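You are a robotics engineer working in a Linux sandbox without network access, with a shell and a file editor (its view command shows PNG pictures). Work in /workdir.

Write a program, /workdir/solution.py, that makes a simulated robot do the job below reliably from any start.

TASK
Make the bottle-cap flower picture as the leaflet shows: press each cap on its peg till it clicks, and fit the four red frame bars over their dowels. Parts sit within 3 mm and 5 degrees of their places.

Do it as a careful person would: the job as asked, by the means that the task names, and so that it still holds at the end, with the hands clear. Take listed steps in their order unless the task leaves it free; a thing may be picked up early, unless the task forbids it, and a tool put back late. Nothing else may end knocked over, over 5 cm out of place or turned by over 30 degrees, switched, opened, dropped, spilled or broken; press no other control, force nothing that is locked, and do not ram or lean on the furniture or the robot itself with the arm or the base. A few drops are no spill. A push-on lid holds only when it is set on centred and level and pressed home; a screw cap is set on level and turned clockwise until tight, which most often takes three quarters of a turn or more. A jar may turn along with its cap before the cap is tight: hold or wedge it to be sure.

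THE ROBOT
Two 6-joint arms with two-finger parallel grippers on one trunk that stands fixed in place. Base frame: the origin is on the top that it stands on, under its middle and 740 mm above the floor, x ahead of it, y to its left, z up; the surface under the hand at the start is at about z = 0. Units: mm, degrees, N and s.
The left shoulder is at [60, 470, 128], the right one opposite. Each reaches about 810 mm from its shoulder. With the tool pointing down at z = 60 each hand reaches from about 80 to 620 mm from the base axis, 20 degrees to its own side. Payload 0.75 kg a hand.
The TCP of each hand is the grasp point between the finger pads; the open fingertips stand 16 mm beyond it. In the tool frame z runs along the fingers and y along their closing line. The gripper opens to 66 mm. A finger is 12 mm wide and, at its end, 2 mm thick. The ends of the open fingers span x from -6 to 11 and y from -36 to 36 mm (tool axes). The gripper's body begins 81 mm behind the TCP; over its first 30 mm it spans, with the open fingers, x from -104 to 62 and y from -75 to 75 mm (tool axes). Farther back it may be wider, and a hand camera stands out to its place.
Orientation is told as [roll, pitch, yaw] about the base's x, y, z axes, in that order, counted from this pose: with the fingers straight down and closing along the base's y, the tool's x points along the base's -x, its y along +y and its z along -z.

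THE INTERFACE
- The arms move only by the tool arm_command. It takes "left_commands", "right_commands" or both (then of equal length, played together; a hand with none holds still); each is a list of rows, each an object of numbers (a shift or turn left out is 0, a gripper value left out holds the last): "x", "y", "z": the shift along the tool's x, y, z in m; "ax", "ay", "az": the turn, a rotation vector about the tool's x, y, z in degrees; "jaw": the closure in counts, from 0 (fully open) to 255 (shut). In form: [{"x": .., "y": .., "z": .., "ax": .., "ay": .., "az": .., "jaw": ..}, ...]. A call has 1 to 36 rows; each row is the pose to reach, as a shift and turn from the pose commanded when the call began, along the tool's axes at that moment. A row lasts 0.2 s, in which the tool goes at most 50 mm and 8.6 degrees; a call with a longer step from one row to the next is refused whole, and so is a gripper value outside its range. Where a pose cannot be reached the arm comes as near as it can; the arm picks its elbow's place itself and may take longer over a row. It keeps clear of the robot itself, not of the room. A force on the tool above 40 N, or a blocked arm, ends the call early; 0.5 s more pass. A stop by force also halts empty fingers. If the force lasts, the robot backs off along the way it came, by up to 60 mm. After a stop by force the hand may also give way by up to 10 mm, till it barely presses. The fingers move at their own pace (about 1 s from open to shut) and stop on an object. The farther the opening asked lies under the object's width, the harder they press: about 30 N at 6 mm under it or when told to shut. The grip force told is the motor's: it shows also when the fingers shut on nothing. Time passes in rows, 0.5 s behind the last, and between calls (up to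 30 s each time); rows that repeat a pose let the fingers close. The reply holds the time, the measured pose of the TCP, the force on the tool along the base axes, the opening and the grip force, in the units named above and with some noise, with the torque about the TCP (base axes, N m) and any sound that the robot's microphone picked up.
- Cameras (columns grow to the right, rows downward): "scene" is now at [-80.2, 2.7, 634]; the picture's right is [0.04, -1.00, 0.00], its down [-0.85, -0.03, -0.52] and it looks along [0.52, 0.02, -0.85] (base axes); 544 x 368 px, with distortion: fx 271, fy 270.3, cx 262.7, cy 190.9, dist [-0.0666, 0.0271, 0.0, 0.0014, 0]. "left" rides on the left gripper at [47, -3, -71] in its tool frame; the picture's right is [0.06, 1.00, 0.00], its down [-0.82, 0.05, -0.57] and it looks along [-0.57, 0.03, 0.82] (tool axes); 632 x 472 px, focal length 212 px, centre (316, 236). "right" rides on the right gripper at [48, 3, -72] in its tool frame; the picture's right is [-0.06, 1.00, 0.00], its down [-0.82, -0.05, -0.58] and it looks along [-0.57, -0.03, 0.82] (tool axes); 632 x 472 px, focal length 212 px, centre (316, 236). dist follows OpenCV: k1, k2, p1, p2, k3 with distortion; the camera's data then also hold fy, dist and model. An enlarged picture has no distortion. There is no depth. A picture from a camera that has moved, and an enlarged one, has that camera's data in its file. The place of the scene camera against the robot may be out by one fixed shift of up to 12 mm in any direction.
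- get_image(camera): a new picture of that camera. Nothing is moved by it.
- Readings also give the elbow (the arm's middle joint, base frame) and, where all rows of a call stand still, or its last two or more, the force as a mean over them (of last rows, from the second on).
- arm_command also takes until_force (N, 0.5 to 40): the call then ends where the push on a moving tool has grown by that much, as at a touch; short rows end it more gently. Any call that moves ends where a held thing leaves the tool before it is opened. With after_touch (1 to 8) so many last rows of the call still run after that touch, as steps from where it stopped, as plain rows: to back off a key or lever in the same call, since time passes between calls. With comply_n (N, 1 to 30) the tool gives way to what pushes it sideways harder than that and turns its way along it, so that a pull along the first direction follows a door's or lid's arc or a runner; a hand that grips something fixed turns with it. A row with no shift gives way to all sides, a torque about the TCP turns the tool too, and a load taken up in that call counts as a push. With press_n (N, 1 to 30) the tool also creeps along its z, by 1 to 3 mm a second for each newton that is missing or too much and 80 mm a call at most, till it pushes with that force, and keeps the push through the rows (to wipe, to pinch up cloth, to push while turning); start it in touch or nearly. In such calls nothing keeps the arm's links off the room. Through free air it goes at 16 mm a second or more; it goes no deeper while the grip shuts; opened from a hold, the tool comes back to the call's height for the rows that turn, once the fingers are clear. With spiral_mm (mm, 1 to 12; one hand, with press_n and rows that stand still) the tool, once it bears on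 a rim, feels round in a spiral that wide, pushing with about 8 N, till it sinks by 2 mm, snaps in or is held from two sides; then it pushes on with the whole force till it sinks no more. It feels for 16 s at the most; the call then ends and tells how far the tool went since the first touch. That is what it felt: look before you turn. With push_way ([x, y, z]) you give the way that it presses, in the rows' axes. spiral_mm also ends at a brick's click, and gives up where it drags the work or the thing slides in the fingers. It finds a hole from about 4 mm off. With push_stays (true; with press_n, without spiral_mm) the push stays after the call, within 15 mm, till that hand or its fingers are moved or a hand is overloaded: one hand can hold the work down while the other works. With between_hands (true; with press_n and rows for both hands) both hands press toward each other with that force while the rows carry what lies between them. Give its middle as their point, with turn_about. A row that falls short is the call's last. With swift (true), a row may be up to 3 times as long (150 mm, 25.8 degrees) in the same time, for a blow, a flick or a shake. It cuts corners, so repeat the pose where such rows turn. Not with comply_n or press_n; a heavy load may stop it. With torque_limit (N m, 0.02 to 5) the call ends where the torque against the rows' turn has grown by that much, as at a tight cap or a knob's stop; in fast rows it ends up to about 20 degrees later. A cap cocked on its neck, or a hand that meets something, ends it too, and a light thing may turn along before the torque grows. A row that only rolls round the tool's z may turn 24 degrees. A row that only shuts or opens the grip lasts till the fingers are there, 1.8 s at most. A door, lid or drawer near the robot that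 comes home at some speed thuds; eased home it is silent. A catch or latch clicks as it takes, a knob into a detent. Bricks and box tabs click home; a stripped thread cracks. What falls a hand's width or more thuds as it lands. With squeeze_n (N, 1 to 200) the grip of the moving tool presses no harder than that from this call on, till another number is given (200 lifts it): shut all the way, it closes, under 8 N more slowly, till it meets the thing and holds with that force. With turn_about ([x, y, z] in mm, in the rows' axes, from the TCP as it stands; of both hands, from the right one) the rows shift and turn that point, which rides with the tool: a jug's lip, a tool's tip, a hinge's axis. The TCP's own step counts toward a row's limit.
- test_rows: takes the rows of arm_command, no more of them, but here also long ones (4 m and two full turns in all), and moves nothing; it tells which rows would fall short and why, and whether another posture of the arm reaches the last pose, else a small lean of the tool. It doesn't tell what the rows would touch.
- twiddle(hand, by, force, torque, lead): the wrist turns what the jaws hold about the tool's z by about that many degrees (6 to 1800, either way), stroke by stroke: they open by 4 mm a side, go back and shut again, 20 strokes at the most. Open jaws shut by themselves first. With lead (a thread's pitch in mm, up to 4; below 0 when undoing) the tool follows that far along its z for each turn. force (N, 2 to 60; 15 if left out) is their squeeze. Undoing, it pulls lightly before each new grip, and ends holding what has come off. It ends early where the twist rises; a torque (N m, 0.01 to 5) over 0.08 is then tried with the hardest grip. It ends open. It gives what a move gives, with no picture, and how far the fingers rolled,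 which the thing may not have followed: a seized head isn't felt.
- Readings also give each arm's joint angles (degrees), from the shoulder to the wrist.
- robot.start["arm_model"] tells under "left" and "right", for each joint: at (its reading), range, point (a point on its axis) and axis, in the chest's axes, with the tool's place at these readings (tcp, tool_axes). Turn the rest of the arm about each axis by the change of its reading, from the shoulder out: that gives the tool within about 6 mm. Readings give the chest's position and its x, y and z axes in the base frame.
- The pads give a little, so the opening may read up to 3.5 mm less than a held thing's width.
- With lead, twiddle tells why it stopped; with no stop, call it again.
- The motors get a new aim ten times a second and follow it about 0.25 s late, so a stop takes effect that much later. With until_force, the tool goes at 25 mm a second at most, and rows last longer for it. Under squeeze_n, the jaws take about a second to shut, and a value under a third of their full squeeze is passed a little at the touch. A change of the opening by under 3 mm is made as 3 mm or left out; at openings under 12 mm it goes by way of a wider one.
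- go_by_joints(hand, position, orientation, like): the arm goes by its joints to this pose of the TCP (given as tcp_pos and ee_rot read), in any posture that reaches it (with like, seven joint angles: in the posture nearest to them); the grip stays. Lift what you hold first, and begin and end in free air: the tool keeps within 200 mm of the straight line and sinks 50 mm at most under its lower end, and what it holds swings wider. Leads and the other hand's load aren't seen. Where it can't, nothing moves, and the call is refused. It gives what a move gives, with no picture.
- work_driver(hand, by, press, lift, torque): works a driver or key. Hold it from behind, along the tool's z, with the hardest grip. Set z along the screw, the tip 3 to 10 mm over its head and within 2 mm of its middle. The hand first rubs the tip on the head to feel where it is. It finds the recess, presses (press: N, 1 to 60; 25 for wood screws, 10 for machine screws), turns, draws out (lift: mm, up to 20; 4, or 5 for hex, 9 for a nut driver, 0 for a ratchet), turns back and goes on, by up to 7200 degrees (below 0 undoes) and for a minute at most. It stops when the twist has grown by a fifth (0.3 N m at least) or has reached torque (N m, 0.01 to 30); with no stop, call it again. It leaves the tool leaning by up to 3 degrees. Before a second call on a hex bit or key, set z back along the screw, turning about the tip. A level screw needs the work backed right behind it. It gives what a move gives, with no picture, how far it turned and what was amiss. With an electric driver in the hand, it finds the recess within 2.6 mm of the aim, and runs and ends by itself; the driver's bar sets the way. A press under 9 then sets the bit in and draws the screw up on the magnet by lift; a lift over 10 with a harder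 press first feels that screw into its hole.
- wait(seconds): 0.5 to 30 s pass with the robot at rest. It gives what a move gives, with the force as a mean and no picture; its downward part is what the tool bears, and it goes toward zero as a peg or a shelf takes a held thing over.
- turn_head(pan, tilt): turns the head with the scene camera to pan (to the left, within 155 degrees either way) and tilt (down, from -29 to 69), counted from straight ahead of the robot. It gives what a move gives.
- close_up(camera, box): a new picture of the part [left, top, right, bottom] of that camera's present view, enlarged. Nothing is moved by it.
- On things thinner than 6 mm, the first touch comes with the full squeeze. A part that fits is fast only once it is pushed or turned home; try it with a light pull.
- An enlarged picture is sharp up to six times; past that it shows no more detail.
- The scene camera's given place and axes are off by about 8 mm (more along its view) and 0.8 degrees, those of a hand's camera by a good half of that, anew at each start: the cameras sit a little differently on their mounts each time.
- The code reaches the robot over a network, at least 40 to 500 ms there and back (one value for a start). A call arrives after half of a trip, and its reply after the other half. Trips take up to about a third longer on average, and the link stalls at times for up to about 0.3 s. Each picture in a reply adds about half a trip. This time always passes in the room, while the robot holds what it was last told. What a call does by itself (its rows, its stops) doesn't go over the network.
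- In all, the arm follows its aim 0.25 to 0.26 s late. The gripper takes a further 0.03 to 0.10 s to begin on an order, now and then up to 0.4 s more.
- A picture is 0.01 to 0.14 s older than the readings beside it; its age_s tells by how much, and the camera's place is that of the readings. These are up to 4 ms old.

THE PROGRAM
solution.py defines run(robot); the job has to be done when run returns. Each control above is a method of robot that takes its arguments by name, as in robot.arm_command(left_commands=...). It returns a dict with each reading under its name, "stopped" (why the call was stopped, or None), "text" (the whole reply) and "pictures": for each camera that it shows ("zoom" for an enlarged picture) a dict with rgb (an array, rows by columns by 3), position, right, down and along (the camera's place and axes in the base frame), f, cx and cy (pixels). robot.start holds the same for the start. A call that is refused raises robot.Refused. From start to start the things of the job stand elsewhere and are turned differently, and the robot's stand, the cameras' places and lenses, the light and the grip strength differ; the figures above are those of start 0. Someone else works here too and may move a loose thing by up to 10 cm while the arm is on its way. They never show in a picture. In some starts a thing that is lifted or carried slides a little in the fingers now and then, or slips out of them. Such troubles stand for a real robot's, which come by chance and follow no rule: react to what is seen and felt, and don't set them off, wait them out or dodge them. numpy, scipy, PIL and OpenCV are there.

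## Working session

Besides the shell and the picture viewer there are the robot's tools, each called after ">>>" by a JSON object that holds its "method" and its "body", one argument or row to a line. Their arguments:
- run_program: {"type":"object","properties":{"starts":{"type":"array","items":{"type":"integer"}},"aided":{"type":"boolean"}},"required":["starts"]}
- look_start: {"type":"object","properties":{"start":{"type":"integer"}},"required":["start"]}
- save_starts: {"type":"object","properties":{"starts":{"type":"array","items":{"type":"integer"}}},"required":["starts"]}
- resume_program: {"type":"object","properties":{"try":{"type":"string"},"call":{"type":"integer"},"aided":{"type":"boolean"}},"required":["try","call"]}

Start 0 reads:
t: 0.0
left_tcp_pos: [303.2, 183.7, 282.2]
left_ee_rot: [0.9, 0.7, -0.1]
left_force: [-0.5, 0.6, 0.3]
left_moment: [-0.03, -0.04, -0.04]
left_width: 65.9
left_finger_force: 0.1
left_joint angles: [49.7, 5.1, 0.0, 73.3, 0.0, 102.7, 49.5]
left_elbow: [115.0, 404.9, 421.9]
right_tcp_pos: [340.1, -90.5, 231.6]
right_ee_rot: [-1.1, 0.8, 0.6]
right_force: [0.3, 0.1, -0.5]
right_moment: [0.06, -0.01, 0.0]
right_width: 65.9
right_finger_force: 0.1
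right_joint angles: [53.6, 25.2, 0.0, 53.9, 0.0, 102.3, 53.0]
right_elbow: [168.1, -323.9, 374.0]
chest position: [0.0, 0.3, 128.1]
chest axes: [[1.0, 0.0004, 0.0], [-0.0004, 1.0, 0.0], [0.0, 0.0, 1.0]]
head pan, tilt: [2.0, 58.7]
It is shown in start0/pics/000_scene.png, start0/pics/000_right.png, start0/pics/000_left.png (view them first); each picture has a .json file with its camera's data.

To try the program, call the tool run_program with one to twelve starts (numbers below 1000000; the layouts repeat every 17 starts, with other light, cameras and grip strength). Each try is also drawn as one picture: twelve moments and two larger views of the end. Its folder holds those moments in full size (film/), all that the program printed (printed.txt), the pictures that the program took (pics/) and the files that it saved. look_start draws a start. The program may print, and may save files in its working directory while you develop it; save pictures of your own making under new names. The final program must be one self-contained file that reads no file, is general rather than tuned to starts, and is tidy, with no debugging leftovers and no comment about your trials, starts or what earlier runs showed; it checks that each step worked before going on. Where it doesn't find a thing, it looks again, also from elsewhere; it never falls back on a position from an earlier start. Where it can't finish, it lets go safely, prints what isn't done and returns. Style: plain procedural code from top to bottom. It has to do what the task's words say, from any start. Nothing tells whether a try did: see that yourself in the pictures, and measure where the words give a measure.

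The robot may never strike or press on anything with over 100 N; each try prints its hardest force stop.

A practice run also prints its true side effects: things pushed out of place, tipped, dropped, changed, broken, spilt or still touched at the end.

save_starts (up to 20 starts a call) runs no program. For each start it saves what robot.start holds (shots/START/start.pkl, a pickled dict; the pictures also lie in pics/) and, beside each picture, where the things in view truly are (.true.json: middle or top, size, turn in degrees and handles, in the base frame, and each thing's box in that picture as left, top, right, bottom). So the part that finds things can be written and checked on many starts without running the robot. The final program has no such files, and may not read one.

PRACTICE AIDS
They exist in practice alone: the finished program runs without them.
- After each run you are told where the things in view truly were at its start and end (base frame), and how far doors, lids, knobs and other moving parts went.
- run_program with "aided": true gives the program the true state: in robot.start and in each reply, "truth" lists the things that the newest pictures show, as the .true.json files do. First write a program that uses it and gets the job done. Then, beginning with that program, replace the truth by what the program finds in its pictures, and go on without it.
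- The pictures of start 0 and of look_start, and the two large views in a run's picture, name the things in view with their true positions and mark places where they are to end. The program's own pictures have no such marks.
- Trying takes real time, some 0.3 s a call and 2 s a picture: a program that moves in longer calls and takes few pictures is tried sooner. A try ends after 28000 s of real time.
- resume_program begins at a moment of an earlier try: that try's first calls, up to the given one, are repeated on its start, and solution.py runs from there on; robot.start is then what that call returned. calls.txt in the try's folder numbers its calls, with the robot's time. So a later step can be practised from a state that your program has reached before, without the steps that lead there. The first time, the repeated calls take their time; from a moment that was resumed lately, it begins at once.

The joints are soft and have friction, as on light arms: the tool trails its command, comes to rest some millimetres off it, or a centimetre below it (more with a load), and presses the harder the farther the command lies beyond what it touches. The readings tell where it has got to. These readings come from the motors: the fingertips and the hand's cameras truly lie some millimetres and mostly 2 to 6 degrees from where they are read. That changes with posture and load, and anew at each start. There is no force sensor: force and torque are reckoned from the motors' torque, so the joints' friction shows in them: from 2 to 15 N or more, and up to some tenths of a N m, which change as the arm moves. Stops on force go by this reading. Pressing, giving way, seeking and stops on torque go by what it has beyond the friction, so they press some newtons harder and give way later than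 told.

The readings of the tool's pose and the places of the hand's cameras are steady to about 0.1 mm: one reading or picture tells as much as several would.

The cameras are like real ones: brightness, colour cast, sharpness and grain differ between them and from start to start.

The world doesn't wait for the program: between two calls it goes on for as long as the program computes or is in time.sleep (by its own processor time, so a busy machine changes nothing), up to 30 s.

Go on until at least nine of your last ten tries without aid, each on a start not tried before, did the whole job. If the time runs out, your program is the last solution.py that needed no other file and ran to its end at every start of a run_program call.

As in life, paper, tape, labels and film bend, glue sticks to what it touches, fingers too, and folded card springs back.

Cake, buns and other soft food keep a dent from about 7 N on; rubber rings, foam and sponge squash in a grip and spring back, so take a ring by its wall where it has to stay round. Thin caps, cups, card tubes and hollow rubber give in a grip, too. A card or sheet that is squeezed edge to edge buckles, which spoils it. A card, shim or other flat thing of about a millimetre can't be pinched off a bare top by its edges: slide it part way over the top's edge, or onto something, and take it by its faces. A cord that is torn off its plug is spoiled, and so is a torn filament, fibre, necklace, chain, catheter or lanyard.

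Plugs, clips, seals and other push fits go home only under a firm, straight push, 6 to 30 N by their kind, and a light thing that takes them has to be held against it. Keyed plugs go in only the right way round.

```bash
cd /workdir; ls -laR . | head -50; for f in start0/pics/*.json; do echo $f; cat $f; echo; done; nproc; free -g; python3 -V
```

```text
.:
total 16
drwxr-xr-x  4 agent agent 4096 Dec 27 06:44 .
drwxr-xr-x 22 root  root  4096 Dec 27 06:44 ..
drwxr-xr-x  2 agent agent 4096 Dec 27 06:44 pics
drwxr-xr-x  3 agent agent 4096 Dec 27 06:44 start0

./pics:
total 8
drwxr-xr-x 2 agent agent 4096 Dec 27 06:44 .
drwxr-xr-x 4 agent agent 4096 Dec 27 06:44 ..

./start0:
total 12
drwxr-xr-x 3 agent agent 4096 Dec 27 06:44 .
drwxr-xr-x 4 agent agent 4096 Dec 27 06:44 ..
drwxr-xr-x 2 agent agent 4096 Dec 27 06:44 pics

./start0/pics:
total 1104
drwxr-xr-x 2 agent agent   4096 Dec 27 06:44 .
drwxr-xr-x 3 agent agent   4096 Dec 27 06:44 ..
-rw-r--r-- 1 agent agent    194 Jan  1  1970 000_left.json
-rw-r--r-- 1 agent agent 387998 Jan  1  1970 000_left.png
-rw-r--r-- 1 agent agent    197 Jan  1  1970 000_right.json
-rw-r--r-- 1 agent agent 431484 Jan  1  1970 000_right.png
-rw-r--r-- 1 agent agent    267 Jan  1  1970 000_scene.json
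-rw-r--r-- 1 agent agent 284655 Jan  1  1970 000_scene.png
start0/pics/000_left.json
{"position": [256.9, 179.0, 354.7], "right": [-0.0579, 0.9982, 0.0176], "down": [0.8246, 0.0379, 0.5645], "along": [0.5628, 0.0471, -0.8253], "f": 212.2, "cx": 316.0, "cy": 236.0, "age_s": 0.05}
start0/pics/000_right.json
{"position": [293.0, -87.2, 303.7], "right": [0.0495, 0.9986, -0.0177], "down": [0.8254, -0.0309, 0.5636], "along": [0.5623, -0.0425, -0.8258], "f": 212.2, "cx": 316.0, "cy": 236.0, "age_s": 0.044}
start0/pics/000_scene.json
{"position": [-80.2, 2.7, 634.0], "right": [0.0357, -0.9994, 0.0], "down": [-0.8537, -0.0305, -0.5199], "along": [0.5196, 0.0185, -0.8542], "f": 271.0, "cx": 262.7, "cy": 190.9, "fy": 270.3, "dist": [-0.0666, 0.0271, 0.0, 0.0014, 0], "model": "radial", "age_s": 0.04}
2
               total        used        free      shared  buff/cache   available
Mem:               3           0           3           0           0           3
Swap:              0           0           0
Python 3.13.15
```

View /workdir/start0/pics/000_scene.png

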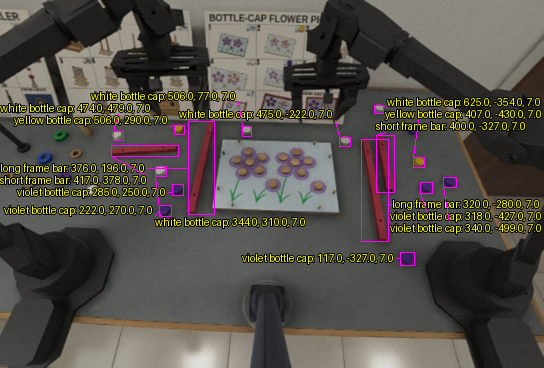

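View /workdir/start0/pics/000_right.png

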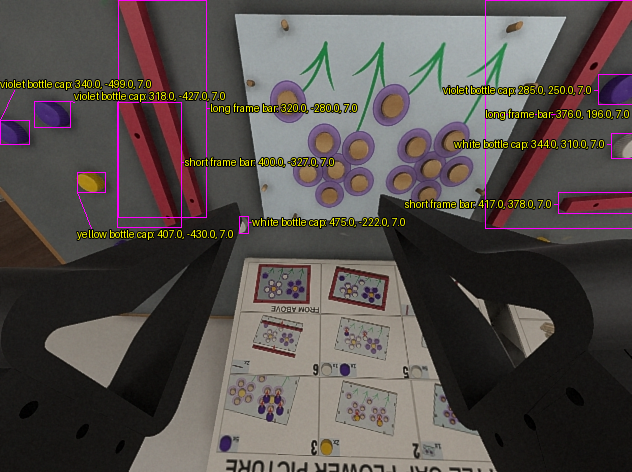

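View /workdir/start0/pics/000_left.png

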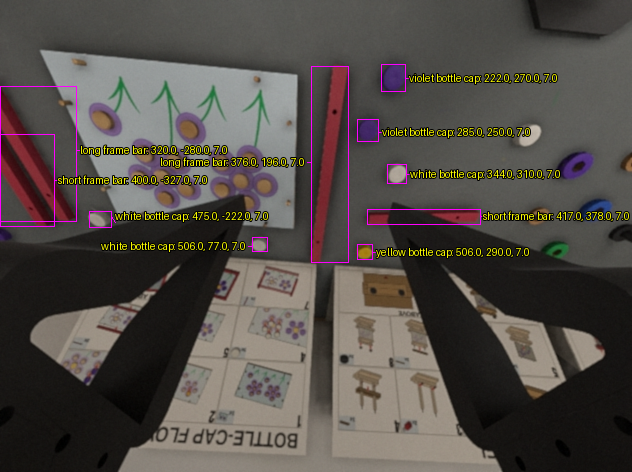

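>>> {"method": "save_starts", "body": {
  "starts": [0,1,2,3,4,5,6,7,8,9,10,11,12,13,14,15,16]
}}

```text
shots/0: start.pkl, pics/000_scene.true.json, pics/000_right.true.json, pics/000_left.true.json
shots/1: start.pkl, pics/000_scene.true.json, pics/000_right.true.json, pics/000_left.true.json
shots/2: start.pkl, pics/000_scene.true.json, pics/000_right.true.json, pics/000_left.true.json
shots/3: start.pkl, pics/000_scene.true.json, pics/000_right.true.json, pics/000_left.true.json
shots/4: start.pkl, pics/000_scene.true.json, pics/000_right.true.json, pics/000_left.true.json
shots/5: start.pkl, pics/000_scene.true.json, pics/000_right.true.json, pics/000_left.true.json
shots/6: start.pkl, pics/000_scene.true.json, pics/000_right.true.json, pics/000_left.true.json
shots/7: start.pkl, pics/000_scene.true.json, pics/000_right.true.json, pics/000_left.true.json
shots/8: start.pkl, pics/000_scene.true.json, pics/000_right.true.json, pics/000_left.true.json
shots/9: start.pkl, pics/000_scene.true.json, pics/000_right.true.json, pics/000_left.true.json
shots/10: start.pkl, pics/000_scene.true.json, pics/000_right.true.json, pics/000_left.true.json
shots/11: start.pkl, pics/000_scene.true.json, pics/000_right.true.json, pics/000_left.true.json
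shots/12: start.pkl, pics/000_scene.true.json, pics/000_right.true.json, pics/000_left.true.json
shots/13: start.pkl, pics/000_scene.true.json, pics/000_right.true.json, pics/000_left.true.json
shots/14: start.pkl, pics/000_scene.true.json, pics/000_right.true.json, pics/000_left.true.json
shots/15: start.pkl, pics/000_scene.true.json, pics/000_right.true.json, pics/000_left.true.json
shots/16: start.pkl, pics/000_scene.true.json, pics/000_right.true.json, pics/000_left.true.json
```

>>> {"method": "look_start", "body": {
  "start": 1
}}

```text
t: 0.0
left_tcp_pos: [313.8, 163.6, 244.5]
left_ee_rot: [0.9, 0.8, -0.3]
left_force: [-0.2, -0.5, 0.3]
left_moment: [-0.03, -0.02, 0.01]
left_width: 65.9
left_finger_force: 0.0
left_joint angles: [50.4, 8.5, 0.0, 76.1, 0.0, 96.6, 50.0]
left_elbow: [125.9, 390.1, 415.9]
right_tcp_pos: [343.0, -72.0, 210.6]
right_ee_rot: [-1.0, 0.9, 0.5]
right_force: [0.8, 0.8, 0.7]
right_moment: [-0.04, 0.03, 0.01]
right_width: 65.9
right_finger_force: 0.2
right_joint angles: [54.5, 28.9, 0.0, 51.8, 0.2, 100.6, 53.9]
right_elbow: [175.1, -309.1, 362.0]
chest position: [-0.0, -0.1, 128.2]
chest axes: [[1.0, 0.0, 0.0], [0.0, 1.0, 0.0], [0.0, 0.0, 1.0]]
head pan, tilt: [-3.8, 49.5]
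pictures: runs/002_start1/pics/000_scene.png, runs/002_start1/pics/000_right.png, runs/002_start1/pics/000_left.png
```

```bash
cd /workdir; cat shots/0/pics/000_scene.true.json | python3 -m json.tool --compact; echo; python3 -c "
import pickle
d=pickle.load(open('shots/0/start.pkl','rb'))
for k,v in d.items():
    if k=='pictures':
        for c,p in v.items(): print(c,{a:(b.shape if a=='rgb' else b) for a,b in p.items()})
    else: print(k,':',v)
"; ls shots/0/pics; pip list 2>/dev/null
```

```text
{"time_s":0.0,"things":[{"name":"long frame bar","centre":[376.0,196.0,7.0],"size":[320.0,18.0,14.0],"yaw":-1.0,"tilt":0,"foot_top_z":[0.0,14.0],"box":[188,121,214,214]},{"name":"long frame bar","centre":[320.0,-280.0,7.0],"size":[320.0,18.0,14.0],"yaw":-1.0,"tilt":0,"foot_top_z":[0.0,14.0],"box":[361,139,388,241]},{"name":"short frame bar","centre":[417.0,378.0,7.0],"size":[193.0,18.0,14.0],"yaw":97.0,"tilt":0,"foot_top_z":[0.0,14.0],"box":[111,145,178,156]},{"name":"short frame bar","centre":[400.0,-327.0,7.0],"size":[193.0,18.0,14.0],"yaw":-3.0,"tilt":0,"foot_top_z":[0.0,14.0],"box":[376,135,394,192]},{"name":"yellow bottle cap","centre":[407.0,-430.0,7.0],"size":[28.0,28.0,13.0],"yaw":-97.0,"tilt":0,"foot_top_z":[0.0,13.0],"box":[413,157,424,167]},{"name":"yellow bottle cap","centre":[506.0,290.0,7.0],"size":[28.0,28.0,13.0],"yaw":-109.0,"tilt":0,"foot_top_z":[0.0,13.0],"box":[174,125,184,134]},{"name":"violet bottle cap","centre":[318.0,-427.0,7.0],"size":[28.0,28.0,13.0],"yaw":-2.0,"tilt":0,"foot_top_z":[0.0,13.0],"box":[420,182,432,193]},{"name":"violet bottle cap","centre":[222.0,270.0,7.0],"size":[28.0,28.0,13.0],"yaw":40.0,"tilt":0,"foot_top_z":[0.0,13.0],"box":[159,205,171,216]},{"name":"violet bottle cap","centre":[285.0,250.0,7.0],"size":[28.0,28.0,13.0],"yaw":-93.0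,"tilt":0,"foot_top_z":[0.0,13.0],"box":[172,184,183,195]},{"name":"violet bottle cap","centre":[340.0,-499.0,7.0],"size":[28.0,28.0,13.0],"yaw":-58.0,"tilt":0,"foot_top_z":[0.0,13.0],"box":[443,177,456,187]},{"name":"violet bottle cap","centre":[117.0,-327.0,7.0],"size":[28.0,28.0,13.0],"yaw":17.0,"tilt":0,"foot_top_z":[0.0,13.0],"box":[400,252,414,265]},{"name":"white bottle cap","centre":[475.0,-222.0,7.0],"size":[28.0,28.0,13.0],"yaw":-1.0,"tilt":0,"foot_top_z":[0.0,13.0],"box":[339,137,350,146]},{"name":"white bottle cap","centre":[625.0,-354.0,7.0],"size":[28.0,28.0,13.0],"yaw":30.0,"tilt":0,"foot_top_z":[0.0,13.0],"box":[374,105,383,113]},{"name":"white bottle cap","centre":[344.0,310.0,7.0],"size":[28.0,28.0,13.0],"yaw":-132.0,"tilt":0,"foot_top_z":[0.0,13.0],"box":[155,166,166,176]},{"name":"white bottle cap","centre":[474.0,479.0,7.0],"size":[28.0,28.0,13.0],"yaw":-78.0,"tilt":0,"foot_top_z":[0.0,13.0],"box":[113,131,123,140]},{"name":"white bottle cap","centre":[506.0,77.0,7.0],"size":[28.0,28.0,13.0],"yaw":180.0,"tilt":0,"foot_top_z":[0.0,13.0],"box":[242,126,251,136]}]}

stopped : None
text : t: 0.0
left_tcp_pos: [303.2, 183.7, 282.2]
left_ee_rot: [0.9, 0.7, -0.1]
left_force: [-0.5, 0.6, 0.3]
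left_moment: [-0.03, -0.04, -0.04]
left_width: 65.9
left_finger_force: 0.1
left_joint angles: [49.7, 5.1, 0.0, 73.3, 0.0, 102.7, 49.5]
left_elbow: [115.0, 404.9, 421.9]
right_tcp_pos: [340.1, -90.5, 231.6]
right_ee_rot: [-1.1, 0.8, 0.6]
right_force: [0.3, 0.1, -0.5]
right_moment: [0.06, -0.01, 0.0]
right_width: 65.9
right_finger_force: 0.1
right_joint angles: [53.6, 25.2, 0.0, 53.9, 0.0, 102.3, 53.0]
right_elbow: [168.1, -323.9, 374.0]
chest position: [0.0, 0.3, 128.1]
chest axes: [[1.0, 0.0004, 0.0], [-0.0004, 1.0, 0.0], [0.0, 0.0, 1.0]]
head pan, tilt: [2.0, 58.7]
t : 0.0
left_tcp_pos : [303.2, 183.7, 282.2]
left_ee_rot : [0.9, 0.7, -0.1]
left_force : [-0.5, 0.6, 0.3]
left_moment : [-0.03, -0.04, -0.04]
left_width : 65.9
left_finger_force : 0.1
left_joint angles : [49.7, 5.1, 0.0, 73.3, 0.0, 102.7, 49.5]
left_elbow : [115.0, 404.9, 421.9]
right_tcp_pos : [340.1, -90.5, 231.6]
right_ee_rot : [-1.1, 0.8, 0.6]
right_force : [0.3, 0.1, -0.5]
right_moment : [0.06, -0.01, 0.0]
right_width : 65.9
right_finger_force : 0.1
right_joint angles : [53.6, 25.2, 0.0, 53.9, 0.0, 102.3, 53.0]
right_elbow : [168.1, -323.9, 374.0]
chest position : [0.0, 0.3, 128.1]
chest axes : [[1.0, 0.0004, 0.0], [-0.0004, 1.0, 0.0], [0.0, 0.0, 1.0]]
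head pan, tilt : [2.0, 58.7]
scene {'position': array([-80.2,   2.7, 634. ]), 'right': array([ 0.0357, -0.9994,  0.    ]), 'down': array([-0.8537, -0.0305, -0.5199]), 'along': array([ 0.5196,  0.0185, -0.8542]), 'f': 271.0, 'cx': 262.7, 'cy': 190.9, 'fy': 270.3, 'dist': array([-0.0666,  0.0271,  0.    ,  0.0014,  0.    ]), 'model': 'radial', 'age_s': 0.04, 'rgb': (368, 544, 3)}
right {'position': array([293. , -87.2, 303.7]), 'right': array([ 0.0495,  0.9986, -0.0177]), 'down': array([ 0.8254, -0.0309,  0.5636]), 'along': array([ 0.5623, -0.0425, -0.8258]), 'f': 212.2, 'cx': 316.0, 'cy': 236.0, 'age_s': 0.044, 'rgb': (472, 632, 3)}
left {'position': array([256.9, 179. , 354.7]), 'right': array([-0.0579,  0.9982,  0.0176]), 'down': array([0.8246, 0.0379, 0.5645]), 'along': array([ 0.5628,  0.0471, -0.8253]), 'f': 212.2, 'cx': 316.0, 'cy': 236.0, 'age_s': 0.05, 'rgb': (472, 632, 3)}
arm_model : {'left': {'at': [49.68, 5.08, 0.0, 73.34, 0.02, 102.73, 49.49], 'range': [[-175.0, 175.0], [-104.0, 70.0], [0.0, 0.0], [2.0, 178.0], [-175.0, 175.0], [-105.0, 126.0], [-175.0, 175.0]], 'point': [[60.0, 470.0, -48.0], [60.0, 470.0, 0.0], [60.0, 470.0, 0.0], [115.6, 404.5, 293.6], [242.4, 255.1, 333.7], [305.8, 180.4, 353.8], [304.4, 182.0, 249.0]], 'axis': [[0.0, 0.0, -1.0], [0.7624, 0.6471, 0.0], [0.0, 0.0, 0.0], [0.7624, 0.6471, 0.0], [-0.6339, 0.7469, -0.2006], [0.7625, 0.647, -0.0004], [0.0134, -0.0152, 0.9998]], 'slides': [False, False, False, False, False, False, False], 'tcp': [303.2, 183.5, 154.1], 'tool_axes': [[-0.9999, 0.0024, 0.0127], [0.0026, 0.9999, 0.0152], [-0.0126, 0.0152, -0.9998]]}, 'right': {'at': [53.57, 25.17, 0.0, 53.89, 0.03, 102.29, 52.99], 'range': [[-175.0, 175.0], [-104.0, 70.0], [0.0, 0.0], [2.0, 178.0], [-175.0, 175.0], [-105.0, 126.0], [-175.0, 175.0]],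 'point': [[60.0, -470.0, -48.0], [60.0, -470.0, 0.0], [60.0, -470.0, 0.0], [167.8, -324.0, 246.2], [284.4, -166.0, 284.2], [342.7, -87.0, 303.2], [341.2, -89.0, 198.5]], 'axis': [[0.0, 0.0, 1.0], [-0.8045, 0.5939, 0.0], [0.0, 0.0, 0.0], [-0.8045, 0.5939, 0.0], [0.5831, 0.7899, 0.1899], [-0.8046, 0.5938, 0.0005], [-0.0143, -0.0185, -0.9997]], 'slides': [False, False, False, False, False, False, False], 'tcp': [339.9, -90.7, 103.5], 'tool_axes': [[-0.9999, -0.0093, 0.0137], [-0.0095, 0.9998, -0.0184], [-0.0135, -0.0185, -0.9997]]}}
000_left.json
000_left.png
000_left.true.json
000_right.json
000_right.png
000_right.true.json
000_scene.json
000_scene.png
000_scene.true.json
```

View /workdir/runs/002_start1/pics/000_scene.png

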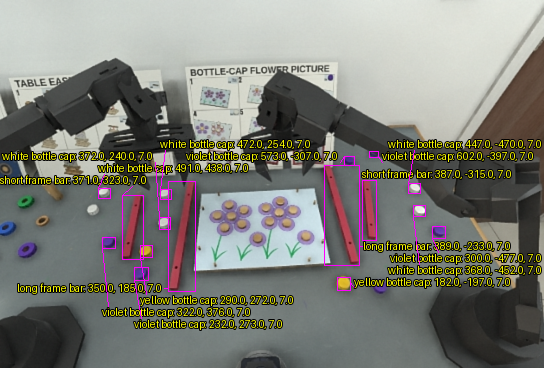

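```bash
cd /workdir; mkdir -p v; cat > mont.py <<'E'
import pickle,numpy as np,cv2
ims=[]
for s in range(17):
    d=pickle.load(open(f'shots/{s}/start.pkl','rb'))
    im=d['pictures']['scene']['rgb'].copy()
    cv2.putText(im,str(s),(5,20),0,0.7,(255,0,0),2)
    ims.append(im)
    print(s,d['head pan, tilt'],d['left_tcp_pos'],d['right_tcp_pos'],im.shape,d['pictures']['left']['rgb'].shape,d['pictures']['left']['f'],d['pictures']['right']['f'],d['pictures']['scene']['position'],d['pictures']['scene']['f'], d['chest position'])
ims.append(ims[0]*0)
for k in range(3):
    m=np.vstack([np.hstack(ims[k*6+i*3:k*6+i*3+3]) for i in range(2)])
    cv2.imwrite(f'v/m{k}.png',m[:,:,::-1])
E
python3 mont.py
python3 - <<'E'
import json
for s in range(17):
    T={}
    for c in ['scene','left','right']:
        for t in json.load(open(f'/workdir/shots/{s}/pics/000_{c}.true.json'))['things']:
            T[(t['name'],tuple(t['centre']))]=t
    print(s,len(T))
    for k,t in sorted(T.items()):
        print('   ',t['name'],t['centre'],t['yaw'],t['tilt'],t['size'] if 'cap' not in t['name'] else '', {a:b for a,b in t.items() if a not in('name','centre','yaw','tilt','size','box','foot_top_z')} or '')
E
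```

```text
0 [2.0, 58.7] [303.2, 183.7, 282.2] [340.1, -90.5, 231.6] (368, 544, 3) (472, 632, 3) 212.2 212.2 [-80.2   2.7 634. ] 271.0 [0.0, 0.3, 128.1]
1 [-3.8, 49.5] [313.8, 163.6, 244.5] [343.0, -72.0, 210.6] (368, 544, 3) (472, 632, 3) 212.2 212.2 [-68.1  -6.2 647.7] 285.2 [-0.0, -0.1, 128.2]
2 [1.1, 58.2] [306.6, 176.7, 241.2] [343.8, -70.2, 210.8] (368, 544, 3) (472, 632, 3) 212.2 212.2 [-79.4   1.5 634.6] 292.0 [0.1, 0.3, 128.0]
3 [1.8, 57.6] [295.7, 196.1, 299.8] [347.8, -45.8, 210.4] (368, 544, 3) (472, 632, 3) 212.2 212.2 [-78.7   2.6 635.4] 233.1 [-0.1, -0.1, 128.2]
4 [-4.3, 49.2] [367.2, 198.6, 211.6] [327.5, -130.2, 238.7] (368, 544, 3) (472, 632, 3) 212.2 212.2 [-67.8  -6.9 648.3] 257.2 [0.1, -0.0, 127.9]
5 [-8.6, 61.2] [344.9, 73.0, 210.4] [368.9, -194.7, 212.1] (368, 544, 3) (472, 632, 3) 212.2 212.2 [-84.8 -11.5 630.5] 232.8 [-0.1, -0.0, 127.7]
6 [-2.4, 59.9] [328.1, 130.1, 211.7] [362.4, -205.7, 212.7] (368, 544, 3) (472, 632, 3) 212.2 212.2 [-82.   -3.3 632.3] 298.5 [0.1, 0.1, 128.1]
7 [1.1, 68.8] [402.2, 254.6, 212.4] [332.0, -115.2, 211.6] (368, 544, 3) (472, 632, 3) 212.2 212.2 [-96.    1.2 621.2] 283.5 [-0.1, -0.2, 127.9]
8 [-1.5, 58.5] [323.7, 140.4, 212.1] [334.0, -111.2, 211.2] (368, 544, 3) (472, 632, 3) 212.2 212.2 [-80.   -2.2 634.1] 229.9 [-0.1, 0.0, 127.9]
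9 [3.5, 61.2] [323.4, 266.2, 289.4] [286.2, -15.3, 210.6] (368, 544, 3) (472, 632, 3) 212.2 212.2 [-84.1   4.6 630.4] 292.7 [0.0, 0.0, 127.9]
10 [3.7, 53.9] [296.0, 195.0, 293.5] [277.3, -73.5, 211.4] (368, 544, 3) (472, 632, 3) 212.2 212.2 [-73.6   5.5 640.9] 266.4 [0.1, 0.1, 127.9]
11 [-9.1, 55.3] [371.8, 190.3, 211.6] [321.0, -146.9, 260.1] (368, 544, 3) (472, 632, 3) 212.2 212.2 [-76.6 -13.4 638.7] 246.3 [-0.1, 0.2, 127.9]
12 [1.7, 63.4] [325.2, 138.8, 234.5] [338.8, -93.2, 210.8] (368, 544, 3) (472, 632, 3) 212.2 212.2 [-87.3   2.1 627.6] 235.0 [-0.1, 0.0, 128.1]
13 [3.9, 66.1] [403.3, 430.1, 274.5] [351.1, -27.0, 210.3] (368, 544, 3) (472, 632, 3) 212.2 212.2 [-91.8   4.7 624.2] 246.6 [-0.2, -0.0, 128.0]
14 [-2.0, 61.2] [369.3, 193.5, 211.6] [329.0, -124.4, 211.4] (368, 544, 3) (472, 632, 3) 212.2 212.2 [-83.9  -2.8 630.5] 276.1 [-0.1, -0.0, 128.0]
15 [2.6, 62.5] [300.7, 187.0, 245.2] [348.5, -39.9, 209.7] (368, 544, 3) (472, 632, 3) 212.2 212.2 [-86.    3.3 628.8] 244.9 [0.0, 0.0, 128.0]
16 [-2.1, 48.5] [374.3, 184.7, 211.9] [333.0, -113.0, 211.5] (368, 544, 3) (472, 632, 3) 212.2 212.2 [-66.8  -3.4 649.4] 246.7 [0.1, -0.0, 128.0]
0 16
    long frame bar [320.0, -280.0, 7.0] -1.0 0 [320.0, 18.0, 14.0] 
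    long frame bar [376.0, 196.0, 7.0] -1.0 0 [320.0, 18.0, 14.0] 
    short frame bar [400.0, -327.0, 7.0] -3.0 0 [193.0, 18.0, 14.0] 
    short frame bar [417.0, 378.0, 7.0] 97.0 0 [193.0, 18.0, 14.0] 
    violet bottle cap [117.0, -327.0, 7.0] 17.0 0  
    violet bottle cap [222.0, 270.0, 7.0] 40.0 0  
    violet bottle cap [285.0, 250.0, 7.0] -93.0 0  
    violet bottle cap [318.0, -427.0, 7.0] -2.0 0  
    violet bottle cap [340.0, -499.0, 7.0] -58.0 0  
    white bottle cap [344.0, 310.0, 7.0] -132.0 0  
    white bottle cap [474.0, 479.0, 7.0] -78.0 0  
    white bottle cap [475.0, -222.0, 7.0] -1.0 0  
    white bottle cap [506.0, 77.0, 7.0] 180.0 0  
    white bottle cap [625.0, -354.0, 7.0] 30.0 0  
    yellow bottle cap [407.0, -430.0, 7.0] -97.0 0  
    yellow bottle cap [506.0, 290.0, 7.0] -109.0 0  
1 16
    long frame bar [350.0, 185.0, 7.0] -2.0 0 [320.0, 18.0, 14.0] 
    long frame bar [389.0, -233.0, 7.0] 1.0 0 [320.0, 18.0, 14.0] 
    short frame bar [371.0, 323.0, 7.0] -177.0 0 [193.0, 18.0, 14.0] 
    short frame bar [387.0, -315.0, 7.0] -12.0 0 [193.0, 18.0, 14.0] 
    violet bottle cap [232.0, 273.0, 7.0] 115.0 0  
    violet bottle cap [300.0, -477.0, 7.0] -133.0 0  
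    violet bottle cap [322.0, 376.0, 7.0] -133.0 0  
    violet bottle cap [573.0, -307.0, 7.0] -73.0 0  
    violet bottle cap [602.0, -397.0, 7.0] 87.0 0  
    white bottle cap [368.0, -452.0, 7.0] -60.0 0  
    white bottle cap [372.0, 240.0, 7.0] -32.0 0  
    white bottle cap [447.0, -470.0, 7.0] 75.0 0  
    white bottle cap [472.0, 254.0, 7.0] -126.0 0  
    white bottle cap [491.0, 438.0, 7.0] -95.0 0  
    yellow bottle cap [182.0, -197.0, 7.0] 154.0 0  
    yellow bottle cap [290.0, 272.0, 7.0] 174.0 0  
2 16
    long frame bar [261.0, -160.0, 7.0] -180.0 0 [320.0, 18.0, 14.0] 
    long frame bar [314.0, 245.0, 7.0] 4.0 0 [320.0, 18.0, 14.0] 
    short frame bar [229.0, -209.0, 7.0] 3.0 0 [193.0, 18.0, 14.0] 
    short frame bar [316.0, 306.0, 7.0] -3.0 0 [193.0, 18.0, 14.0] 
    violet bottle cap [166.0, -356.0, 7.0] -28.0 0  
    violet bottle cap [189.0, -451.0, 7.0] 96.0 0  
    violet bottle cap [394.0, 404.0, 7.0] 59.0 0  
    violet bottle cap [462.0, 342.0, 7.0] -106.0 0  
    violet bottle cap [493.0, -225.0, 7.0] 117.0 0  
    white bottle cap [180.0, 362.0, 7.0] 95.0 0  
    white bottle cap [241.0, 441.0, 7.0] -28.0 0  
    white bottle cap [332.0, 436.0, 7.0] -88.0 0  
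    white bottle cap [417.0, -448.0, 7.0] 146.0 0  
    white bottle cap [466.0, -152.0, 7.0] 22.0 0  
    yellow bottle cap [231.0, -270.0, 7.0] 74.0 0  
    yellow bottle cap [298.0, 377.0, 7.0] 88.0 0  
3 16
    long frame bar [382.0, -181.0, 7.0] -3.0 0 [320.0, 18.0, 14.0] 
    long frame bar [389.0, 253.0, 7.0] -1.0 0 [320.0, 18.0, 14.0] 
    short frame bar [301.0, 329.0, 7.0] -7.0 0 [193.0, 18.0, 14.0] 
    short frame bar [492.0, -301.0, 7.0] 170.0 0 [193.0, 18.0, 14.0] 
    violet bottle cap [191.0, -457.0, 7.0] -71.0 0  
    violet bottle cap [391.0, 400.0, 7.0] 70.0 0  
    violet bottle cap [400.0, -234.0, 7.0] 78.0 0  
    violet bottle cap [476.0, 344.0, 7.0] -164.0 0  
    violet bottle cap [550.0, -386.0, 7.0] 142.0 0  
    white bottle cap [343.0, -316.0, 7.0] 76.0 0  
    white bottle cap [373.0, -491.0, 7.0] 61.0 0  
    white bottle cap [440.0, 560.0, 7.0] 177.0 0  
    white bottle cap [466.0, 507.0, 7.0] 131.0 0  
    white bottle cap [509.0, 188.0, 7.0] 123.0 0  
    yellow bottle cap [199.0, -271.0, 7.0] -150.0 0  
    yellow bottle cap [354.0, 503.0, 7.0] -69.0 0  
4 16
    long frame bar [366.0, -216.0, 7.0] 6.0 0 [320.0, 18.0, 14.0] 
    long frame bar [389.0, 203.0, 7.0] -1.0 0 [320.0, 18.0, 14.0] 
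    short frame bar [231.0, -313.0, 7.0] 175.0 0 [193.0, 18.0, 14.0] 
    short frame bar [356.0, 249.0, 7.0] 1.0 0 [193.0, 18.0, 14.0] 
    violet bottle cap [370.0, -468.0, 7.0] 167.0 0  
    violet bottle cap [425.0, 463.0, 7.0] 93.0 0  
    violet bottle cap [448.0, -450.0, 7.0] 6.0 0  
    violet bottle cap [455.0, 308.0, 7.0] 94.0 0  
    violet bottle cap [514.0, -380.0, 7.0] 44.0 0  
    white bottle cap [228.0, 305.0, 7.0] -63.0 0  
    white bottle cap [406.0, 380.0, 7.0] 132.0 0  
    white bottle cap [445.0, -514.0, 7.0] -117.0 0  
    white bottle cap [455.0, -298.0, 7.0] 8.0 0  
    white bottle cap [509.0, 286.0, 7.0] -1.0 0  
    yellow bottle cap [199.0, -370.0, 7.0] 119.0 0  
    yellow bottle cap [337.0, 435.0, 7.0] 58.0 0  
5 16
    long frame bar [288.0, 192.0, 7.0] 7.0 0 [320.0, 18.0, 14.0] 
    long frame bar [329.0, -207.0, 7.0] -180.0 0 [320.0, 18.0, 14.0] 
    short frame bar [297.0, 274.0, 7.0] -16.0 0 [193.0, 18.0, 14.0] 
    short frame bar [393.0, -354.0, 7.0] -92.0 0 [193.0, 18.0, 14.0] 
    violet bottle cap [301.0, -329.0, 7.0] 123.0 0  
    violet bottle cap [335.0, -393.0, 7.0] 62.0 0  
    violet bottle cap [453.0, 334.0, 7.0] 123.0 0  
    violet bottle cap [454.0, 277.0, 7.0] -38.0 0  
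    violet bottle cap [497.0, -429.0, 7.0] -3.0 0  
    white bottle cap [240.0, 353.0, 7.0] -86.0 0  
    white bottle cap [306.0, 392.0, 7.0] 173.0 0  
    white bottle cap [364.0, -535.0, 7.0] -27.0 0  
    white bottle cap [463.0, -300.0, 7.0] 178.0 0  
    white bottle cap [470.0, 386.0, 7.0] 96.0 0  
    yellow bottle cap [234.0, -433.0, 7.0] -161.0 0  
    yellow bottle cap [382.0, 480.0, 7.0] 36.0 0  
6 16
    long frame bar [325.0, -227.0, 7.0] 8.0 0 [320.0, 18.0, 14.0] 
    long frame bar [356.0, 186.0, 7.0] 3.0 0 [320.0, 18.0, 14.0] 
    short frame bar [355.0, -292.0, 7.0] -1.0 0 [193.0, 18.0, 14.0] 
    short frame bar [386.0, 274.0, 7.0] -175.0 0 [193.0, 18.0, 14.0] 
    violet bottle cap [101.0, -314.0, 7.0] -39.0 0  
    violet bottle cap [201.0, -480.0, 7.0] 150.0 0  
    violet bottle cap [264.0, -357.0, 7.0] -19.0 0  
    violet bottle cap [454.0, 449.0, 7.0] -169.0 0  
    violet bottle cap [498.0, 93.0, 7.0] -54.0 0  
    white bottle cap [369.0, 438.0, 7.0] 133.0 0  
    white bottle cap [382.0, 329.0, 7.0] 136.0 0  
    white bottle cap [438.0, 349.0, 7.0] -51.0 0  
    white bottle cap [527.0, -321.0, 7.0] 160.0 0  
    white bottle cap [561.0, -388.0, 7.0] -106.0 0  
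    yellow bottle cap [231.0, 462.0, 7.0] -101.0 0  
    yellow bottle cap [474.0, -375.0, 7.0] 111.0 0  
7 16
    long frame bar [150.0, 193.0, 7.0] -2.0 0 [320.0, 18.0, 14.0] 
    long frame bar [226.0, -226.0, 7.0] -4.0 0 [320.0, 18.0, 14.0] 
    short frame bar [159.0, 268.0, 7.0] -3.0 0 [193.0, 18.0, 14.0] 
    short frame bar [236.0, -373.0, 7.0] 69.0 0 [193.0, 18.0, 14.0] 
    violet bottle cap [230.0, 313.0, 7.0] -6.0 0  
    violet bottle cap [299.0, 249.0, 7.0] 107.0 0  
    violet bottle cap [412.0, -168.0, 7.0] 115.0 0  
    violet bottle cap [465.0, -386.0, 7.0] -73.0 0  
    violet bottle cap [482.0, -300.0, 7.0] 13.0 0  
    white bottle cap [108.0, 326.0, 7.0] 175.0 0  
    white bottle cap [282.0, 403.0, 7.0] -124.0 0  
    white bottle cap [306.0, -520.0, 7.0] 74.0 0  
    white bottle cap [394.0, 275.0, 7.0] 78.0 0  
    white bottle cap [399.0, -329.0, 7.0] -19.0 0  
    yellow bottle cap [66.0, -293.0, 7.0] -172.0 0  
    yellow bottle cap [248.0, 512.0, 7.0] 12.0 0  
8 16
    long frame bar [352.0, -213.0, 7.0] -5.0 0 [320.0, 18.0, 14.0] 
    long frame bar [375.0, 206.0, 7.0] -1.0 0 [320.0, 18.0, 14.0] 
    short frame bar [265.0, -288.0, 7.0] 175.0 0 [193.0, 18.0, 14.0] 
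    short frame bar [366.0, 254.0, 7.0] -6.0 0 [193.0, 18.0, 14.0] 
    violet bottle cap [204.0, -490.0, 7.0] -153.0 0  
    violet bottle cap [391.0, 322.0, 7.0] -20.0 0  
    violet bottle cap [398.0, -456.0, 7.0] -75.0 0  
    violet bottle cap [503.0, 376.0, 7.0] 45.0 0  
    violet bottle cap [599.0, -375.0, 7.0] 48.0 0  
    white bottle cap [143.0, -56.0, 7.0] -48.0 0  
    white bottle cap [308.0, 405.0, 7.0] 112.0 0  
    white bottle cap [311.0, -373.0, 7.0] 132.0 0  
    white bottle cap [317.0, 460.0, 7.0] -52.0 0  
    white bottle cap [494.0, 276.0, 7.0] -92.0 0  
    yellow bottle cap [371.0, 434.0, 7.0] 6.0 0  
    yellow bottle cap [478.0, -313.0, 7.0] 88.0 0  
9 16
    long frame bar [296.0, -186.0, 7.0] -178.0 0 [320.0, 18.0, 14.0] 
    long frame bar [344.0, 246.0, 7.0] -3.0 0 [320.0, 18.0, 14.0] 
    short frame bar [298.0, -318.0, 7.0] 106.0 0 [193.0, 18.0, 14.0] 
    short frame bar [386.0, 485.0, 7.0] 29.0 0 [193.0, 18.0, 14.0] 
    violet bottle cap [193.0, -277.0, 7.0] -24.0 0  
    violet bottle cap [303.0, 307.0, 7.0] 49.0 0  
    violet bottle cap [413.0, -287.0, 7.0] -120.0 0  
    violet bottle cap [444.0, 366.0, 7.0] -26.0 0  
    violet bottle cap [528.0, -370.0, 7.0] 78.0 0  
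    white bottle cap [230.0, 531.0, 7.0] -62.0 0  
    white bottle cap [256.0, -462.0, 7.0] -58.0 0  
    white bottle cap [292.0, 381.0, 7.0] 101.0 0  
    white bottle cap [399.0, -389.0, 7.0] 149.0 0  
    white bottle cap [445.0, 167.0, 7.0] -83.0 0  
    yellow bottle cap [93.0, 17.0, 7.0] -48.0 0  
    yellow bottle cap [372.0, 360.0, 7.0] 19.0 0  
10 16
    long frame bar [336.0, 191.0, 7.0] 5.0 0 [320.0, 18.0, 14.0] 
    long frame bar [374.0, -209.0, 7.0] 0.0 0 [320.0, 18.0, 14.0] 
    short frame bar [207.0, -302.0, 7.0] -23.0 0 [193.0, 18.0, 14.0] 
    short frame bar [291.0, 448.0, 7.0] 173.0 0 [193.0, 18.0, 14.0] 
    violet bottle cap [216.0, 278.0, 7.0] 46.0 0  
    violet bottle cap [222.0, -400.0, 7.0] 152.0 0  
    violet bottle cap [318.0, -464.0, 7.0] -116.0 0  
    violet bottle cap [401.0, 305.0, 7.0] 95.0 0  
    violet bottle cap [467.0, -510.0, 7.0] 143.0 0  
    white bottle cap [258.0, 394.0, 7.0] 66.0 0  
    white bottle cap [328.0, 368.0, 7.0] -133.0 0  
    white bottle cap [384.0, -411.0, 7.0] -169.0 0  
    white bottle cap [444.0, 252.0, 7.0] 81.0 0  
    white bottle cap [512.0, -350.0, 7.0] -173.0 0  
    yellow bottle cap [513.0, 417.0, 7.0] 5.0 0  
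    yellow bottle cap [583.0, -306.0, 7.0] -127.0 0  
11 16
    long frame bar [315.0, 141.0, 7.0] -7.0 0 [320.0, 18.0, 14.0] 
    long frame bar [339.0, -283.0, 7.0] 1.0 0 [320.0, 18.0, 14.0] 
    short frame bar [286.0, 203.0, 7.0] -2.0 0 [193.0, 18.0, 14.0] 
    short frame bar [436.0, -547.0, 7.0] 30.0 0 [193.0, 18.0, 14.0] 
    violet bottle cap [190.0, -420.0, 7.0] 2.0 0  
    violet bottle cap [244.0, -392.0, 7.0] 36.0 0  
    violet bottle cap [249.0, 248.0, 7.0] 164.0 0  
    violet bottle cap [363.0, 264.0, 7.0] -146.0 0  
    violet bottle cap [477.0, -359.0, 7.0] -93.0 0  
    white bottle cap [161.0, 263.0, 7.0] -90.0 0  
    white bottle cap [177.0, -338.0, 7.0] 70.0 0  
    white bottle cap [223.0, 402.0, 7.0] -62.0 0  
    white bottle cap [333.0, 331.0, 7.0] -81.0 0  
    white bottle cap [451.0, -138.0, 7.0] -70.0 0  
    yellow bottle cap [350.0, 387.0, 7.0] -1.0 0  
    yellow bottle cap [442.0, -421.0, 7.0] 176.0 0  
12 16
    long frame bar [358.0, -241.0, 7.0] 1.0 0 [320.0, 18.0, 14.0] 
    long frame bar [389.0, 203.0, 7.0] -1.0 0 [320.0, 18.0, 14.0] 
    short frame bar [320.0, 298.0, 7.0] 3.0 0 [193.0, 18.0, 14.0] 
    short frame bar [386.0, -283.0, 7.0] 3.0 0 [193.0, 18.0, 14.0] 
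    violet bottle cap [167.0, -122.0, 7.0] 65.0 0  
    violet bottle cap [176.0, -330.0, 7.0] 84.0 0  
    violet bottle cap [306.0, 348.0, 7.0] 21.0 0  
    violet bottle cap [319.0, 453.0, 7.0] 71.0 0  
    violet bottle cap [442.0, -408.0, 7.0] 75.0 0  
    white bottle cap [254.0, 453.0, 7.0] 44.0 0  
    white bottle cap [477.0, 366.0, 7.0] -118.0 0  
    white bottle cap [504.0, 126.0, 7.0] 162.0 0  
    white bottle cap [546.0, -296.0, 7.0] -10.0 0  
    white bottle cap [562.0, -404.0, 7.0] 51.0 0  
    yellow bottle cap [361.0, 378.0, 7.0] 29.0 0  
    yellow bottle cap [653.0, -324.0, 7.0] -102.0 0  
13 16
    long frame bar [182.0, 243.0, 7.0] -1.0 0 [320.0, 18.0, 14.0] 
    long frame bar [303.0, -161.0, 7.0] 2.0 0 [320.0, 18.0, 14.0] 
    short frame bar [309.0, 335.0, 7.0] -13.0 0 [193.0, 18.0, 14.0] 
    short frame bar [355.0, -202.0, 7.0] 0.0 0 [193.0, 18.0, 14.0] 
    violet bottle cap [180.0, -278.0, 7.0] -102.0 0  
    violet bottle cap [394.0, -371.0, 7.0] -141.0 0  
    violet bottle cap [398.0, 451.0, 7.0] 6.0 0  
    violet bottle cap [451.0, -361.0, 7.0] 106.0 0  
    violet bottle cap [453.0, 180.0, 7.0] -149.0 0  
    white bottle cap [208.0, 396.0, 7.0] 179.0 0  
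    white bottle cap [251.0, -400.0, 7.0] 5.0 0  
    white bottle cap [293.0, 518.0, 7.0] -13.0 0  
    white bottle cap [441.0, -25.0, 7.0] 158.0 0  
    white bottle cap [450.0, 470.0, 7.0] 131.0 0  
    yellow bottle cap [60.0, -166.0, 7.0] -108.0 0  
    yellow bottle cap [199.0, 508.0, 7.0] 101.0 0  
14 16
    long frame bar [282.0, 194.0, 7.0] -2.0 0 [320.0, 18.0, 14.0] 
    long frame bar [359.0, -211.0, 7.0] 4.0 0 [320.0, 18.0, 14.0] 
    short frame bar [285.0, -258.0, 7.0] -1.0 0 [193.0, 18.0, 14.0] 
    short frame bar [376.0, 236.0, 7.0] -1.0 0 [193.0, 18.0, 14.0] 
    violet bottle cap [193.0, -351.0, 7.0] -84.0 0  
    violet bottle cap [216.0, 258.0, 7.0] -108.0 0  
    violet bottle cap [339.0, 358.0, 7.0] 125.0 0  
    violet bottle cap [512.0, -37.0, 7.0] -112.0 0  
    violet bottle cap [516.0, -376.0, 7.0] 41.0 0  
    white bottle cap [257.0, 429.0, 7.0] -115.0 0  
    white bottle cap [323.0, -380.0, 7.0] 101.0 0  
    white bottle cap [373.0, -506.0, 7.0] 13.0 0  
    white bottle cap [391.0, 479.0, 7.0] 177.0 0  
    white bottle cap [481.0, 362.0, 7.0] 128.0 0  
    yellow bottle cap [387.0, -337.0, 7.0] -85.0 0  
    yellow bottle cap [408.0, 282.0, 7.0] 78.0 0  
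15 16
    long frame bar [336.0, -158.0, 7.0] 3.0 0 [320.0, 18.0, 14.0] 
    long frame bar [370.0, 243.0, 7.0] -1.0 0 [320.0, 18.0, 14.0] 
    short frame bar [376.0, 330.0, 7.0] -10.0 0 [193.0, 18.0, 14.0] 
    short frame bar [409.0, -229.0, 7.0] 1.0 0 [193.0, 18.0, 14.0] 
    violet bottle cap [178.0, 18.0, 7.0] -177.0 0  
    violet bottle cap [239.0, 333.0, 7.0] -156.0 0  
    violet bottle cap [423.0, 416.0, 7.0] -174.0 0  
    violet bottle cap [510.0, -76.0, 7.0] -148.0 0  
    violet bottle cap [546.0, -263.0, 7.0] 59.0 0  
    white bottle cap [271.0, 499.0, 7.0] 130.0 0  
    white bottle cap [322.0, -293.0, 7.0] -26.0 0  
    white bottle cap [336.0, 495.0, 7.0] 43.0 0  
    white bottle cap [487.0, 457.0, 7.0] 133.0 0  
    white bottle cap [618.0, -217.0, 7.0] 145.0 0  
    yellow bottle cap [187.0, -359.0, 7.0] -20.0 0  
    yellow bottle cap [511.0, 346.0, 7.0] -85.0 0  
16 16
    long frame bar [382.0, 192.0, 7.0] 2.0 0 [320.0, 18.0, 14.0] 
    long frame bar [393.0, -261.0, 7.0] -3.0 0 [320.0, 18.0, 14.0] 
    short frame bar [286.0, -442.0, 7.0] -86.0 0 [193.0, 18.0, 14.0] 
    short frame bar [322.0, 248.0, 7.0] 176.0 0 [193.0, 18.0, 14.0] 
    violet bottle cap [177.0, -136.0, 7.0] -82.0 0  
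    violet bottle cap [261.0, 370.0, 7.0] 128.0 0  
    violet bottle cap [434.0, 499.0, 7.0] 46.0 0  
    violet bottle cap [498.0, 3.0, 7.0] 2.0 0  
    violet bottle cap [502.0, -157.0, 7.0] -56.0 0  
    white bottle cap [244.0, 431.0, 7.0] -60.0 0  
    white bottle cap [365.0, -325.0, 7.0] 102.0 0  
    white bottle cap [374.0, 380.0, 7.0] -114.0 0  
    white bottle cap [468.0, -417.0, 7.0] -124.0 0  
    white bottle cap [476.0, 271.0, 7.0] -37.0 0  
    yellow bottle cap [219.0, 310.0, 7.0] 118.0 0  
    yellow bottle cap [419.0, -363.0, 7.0] -73.0 0  
```

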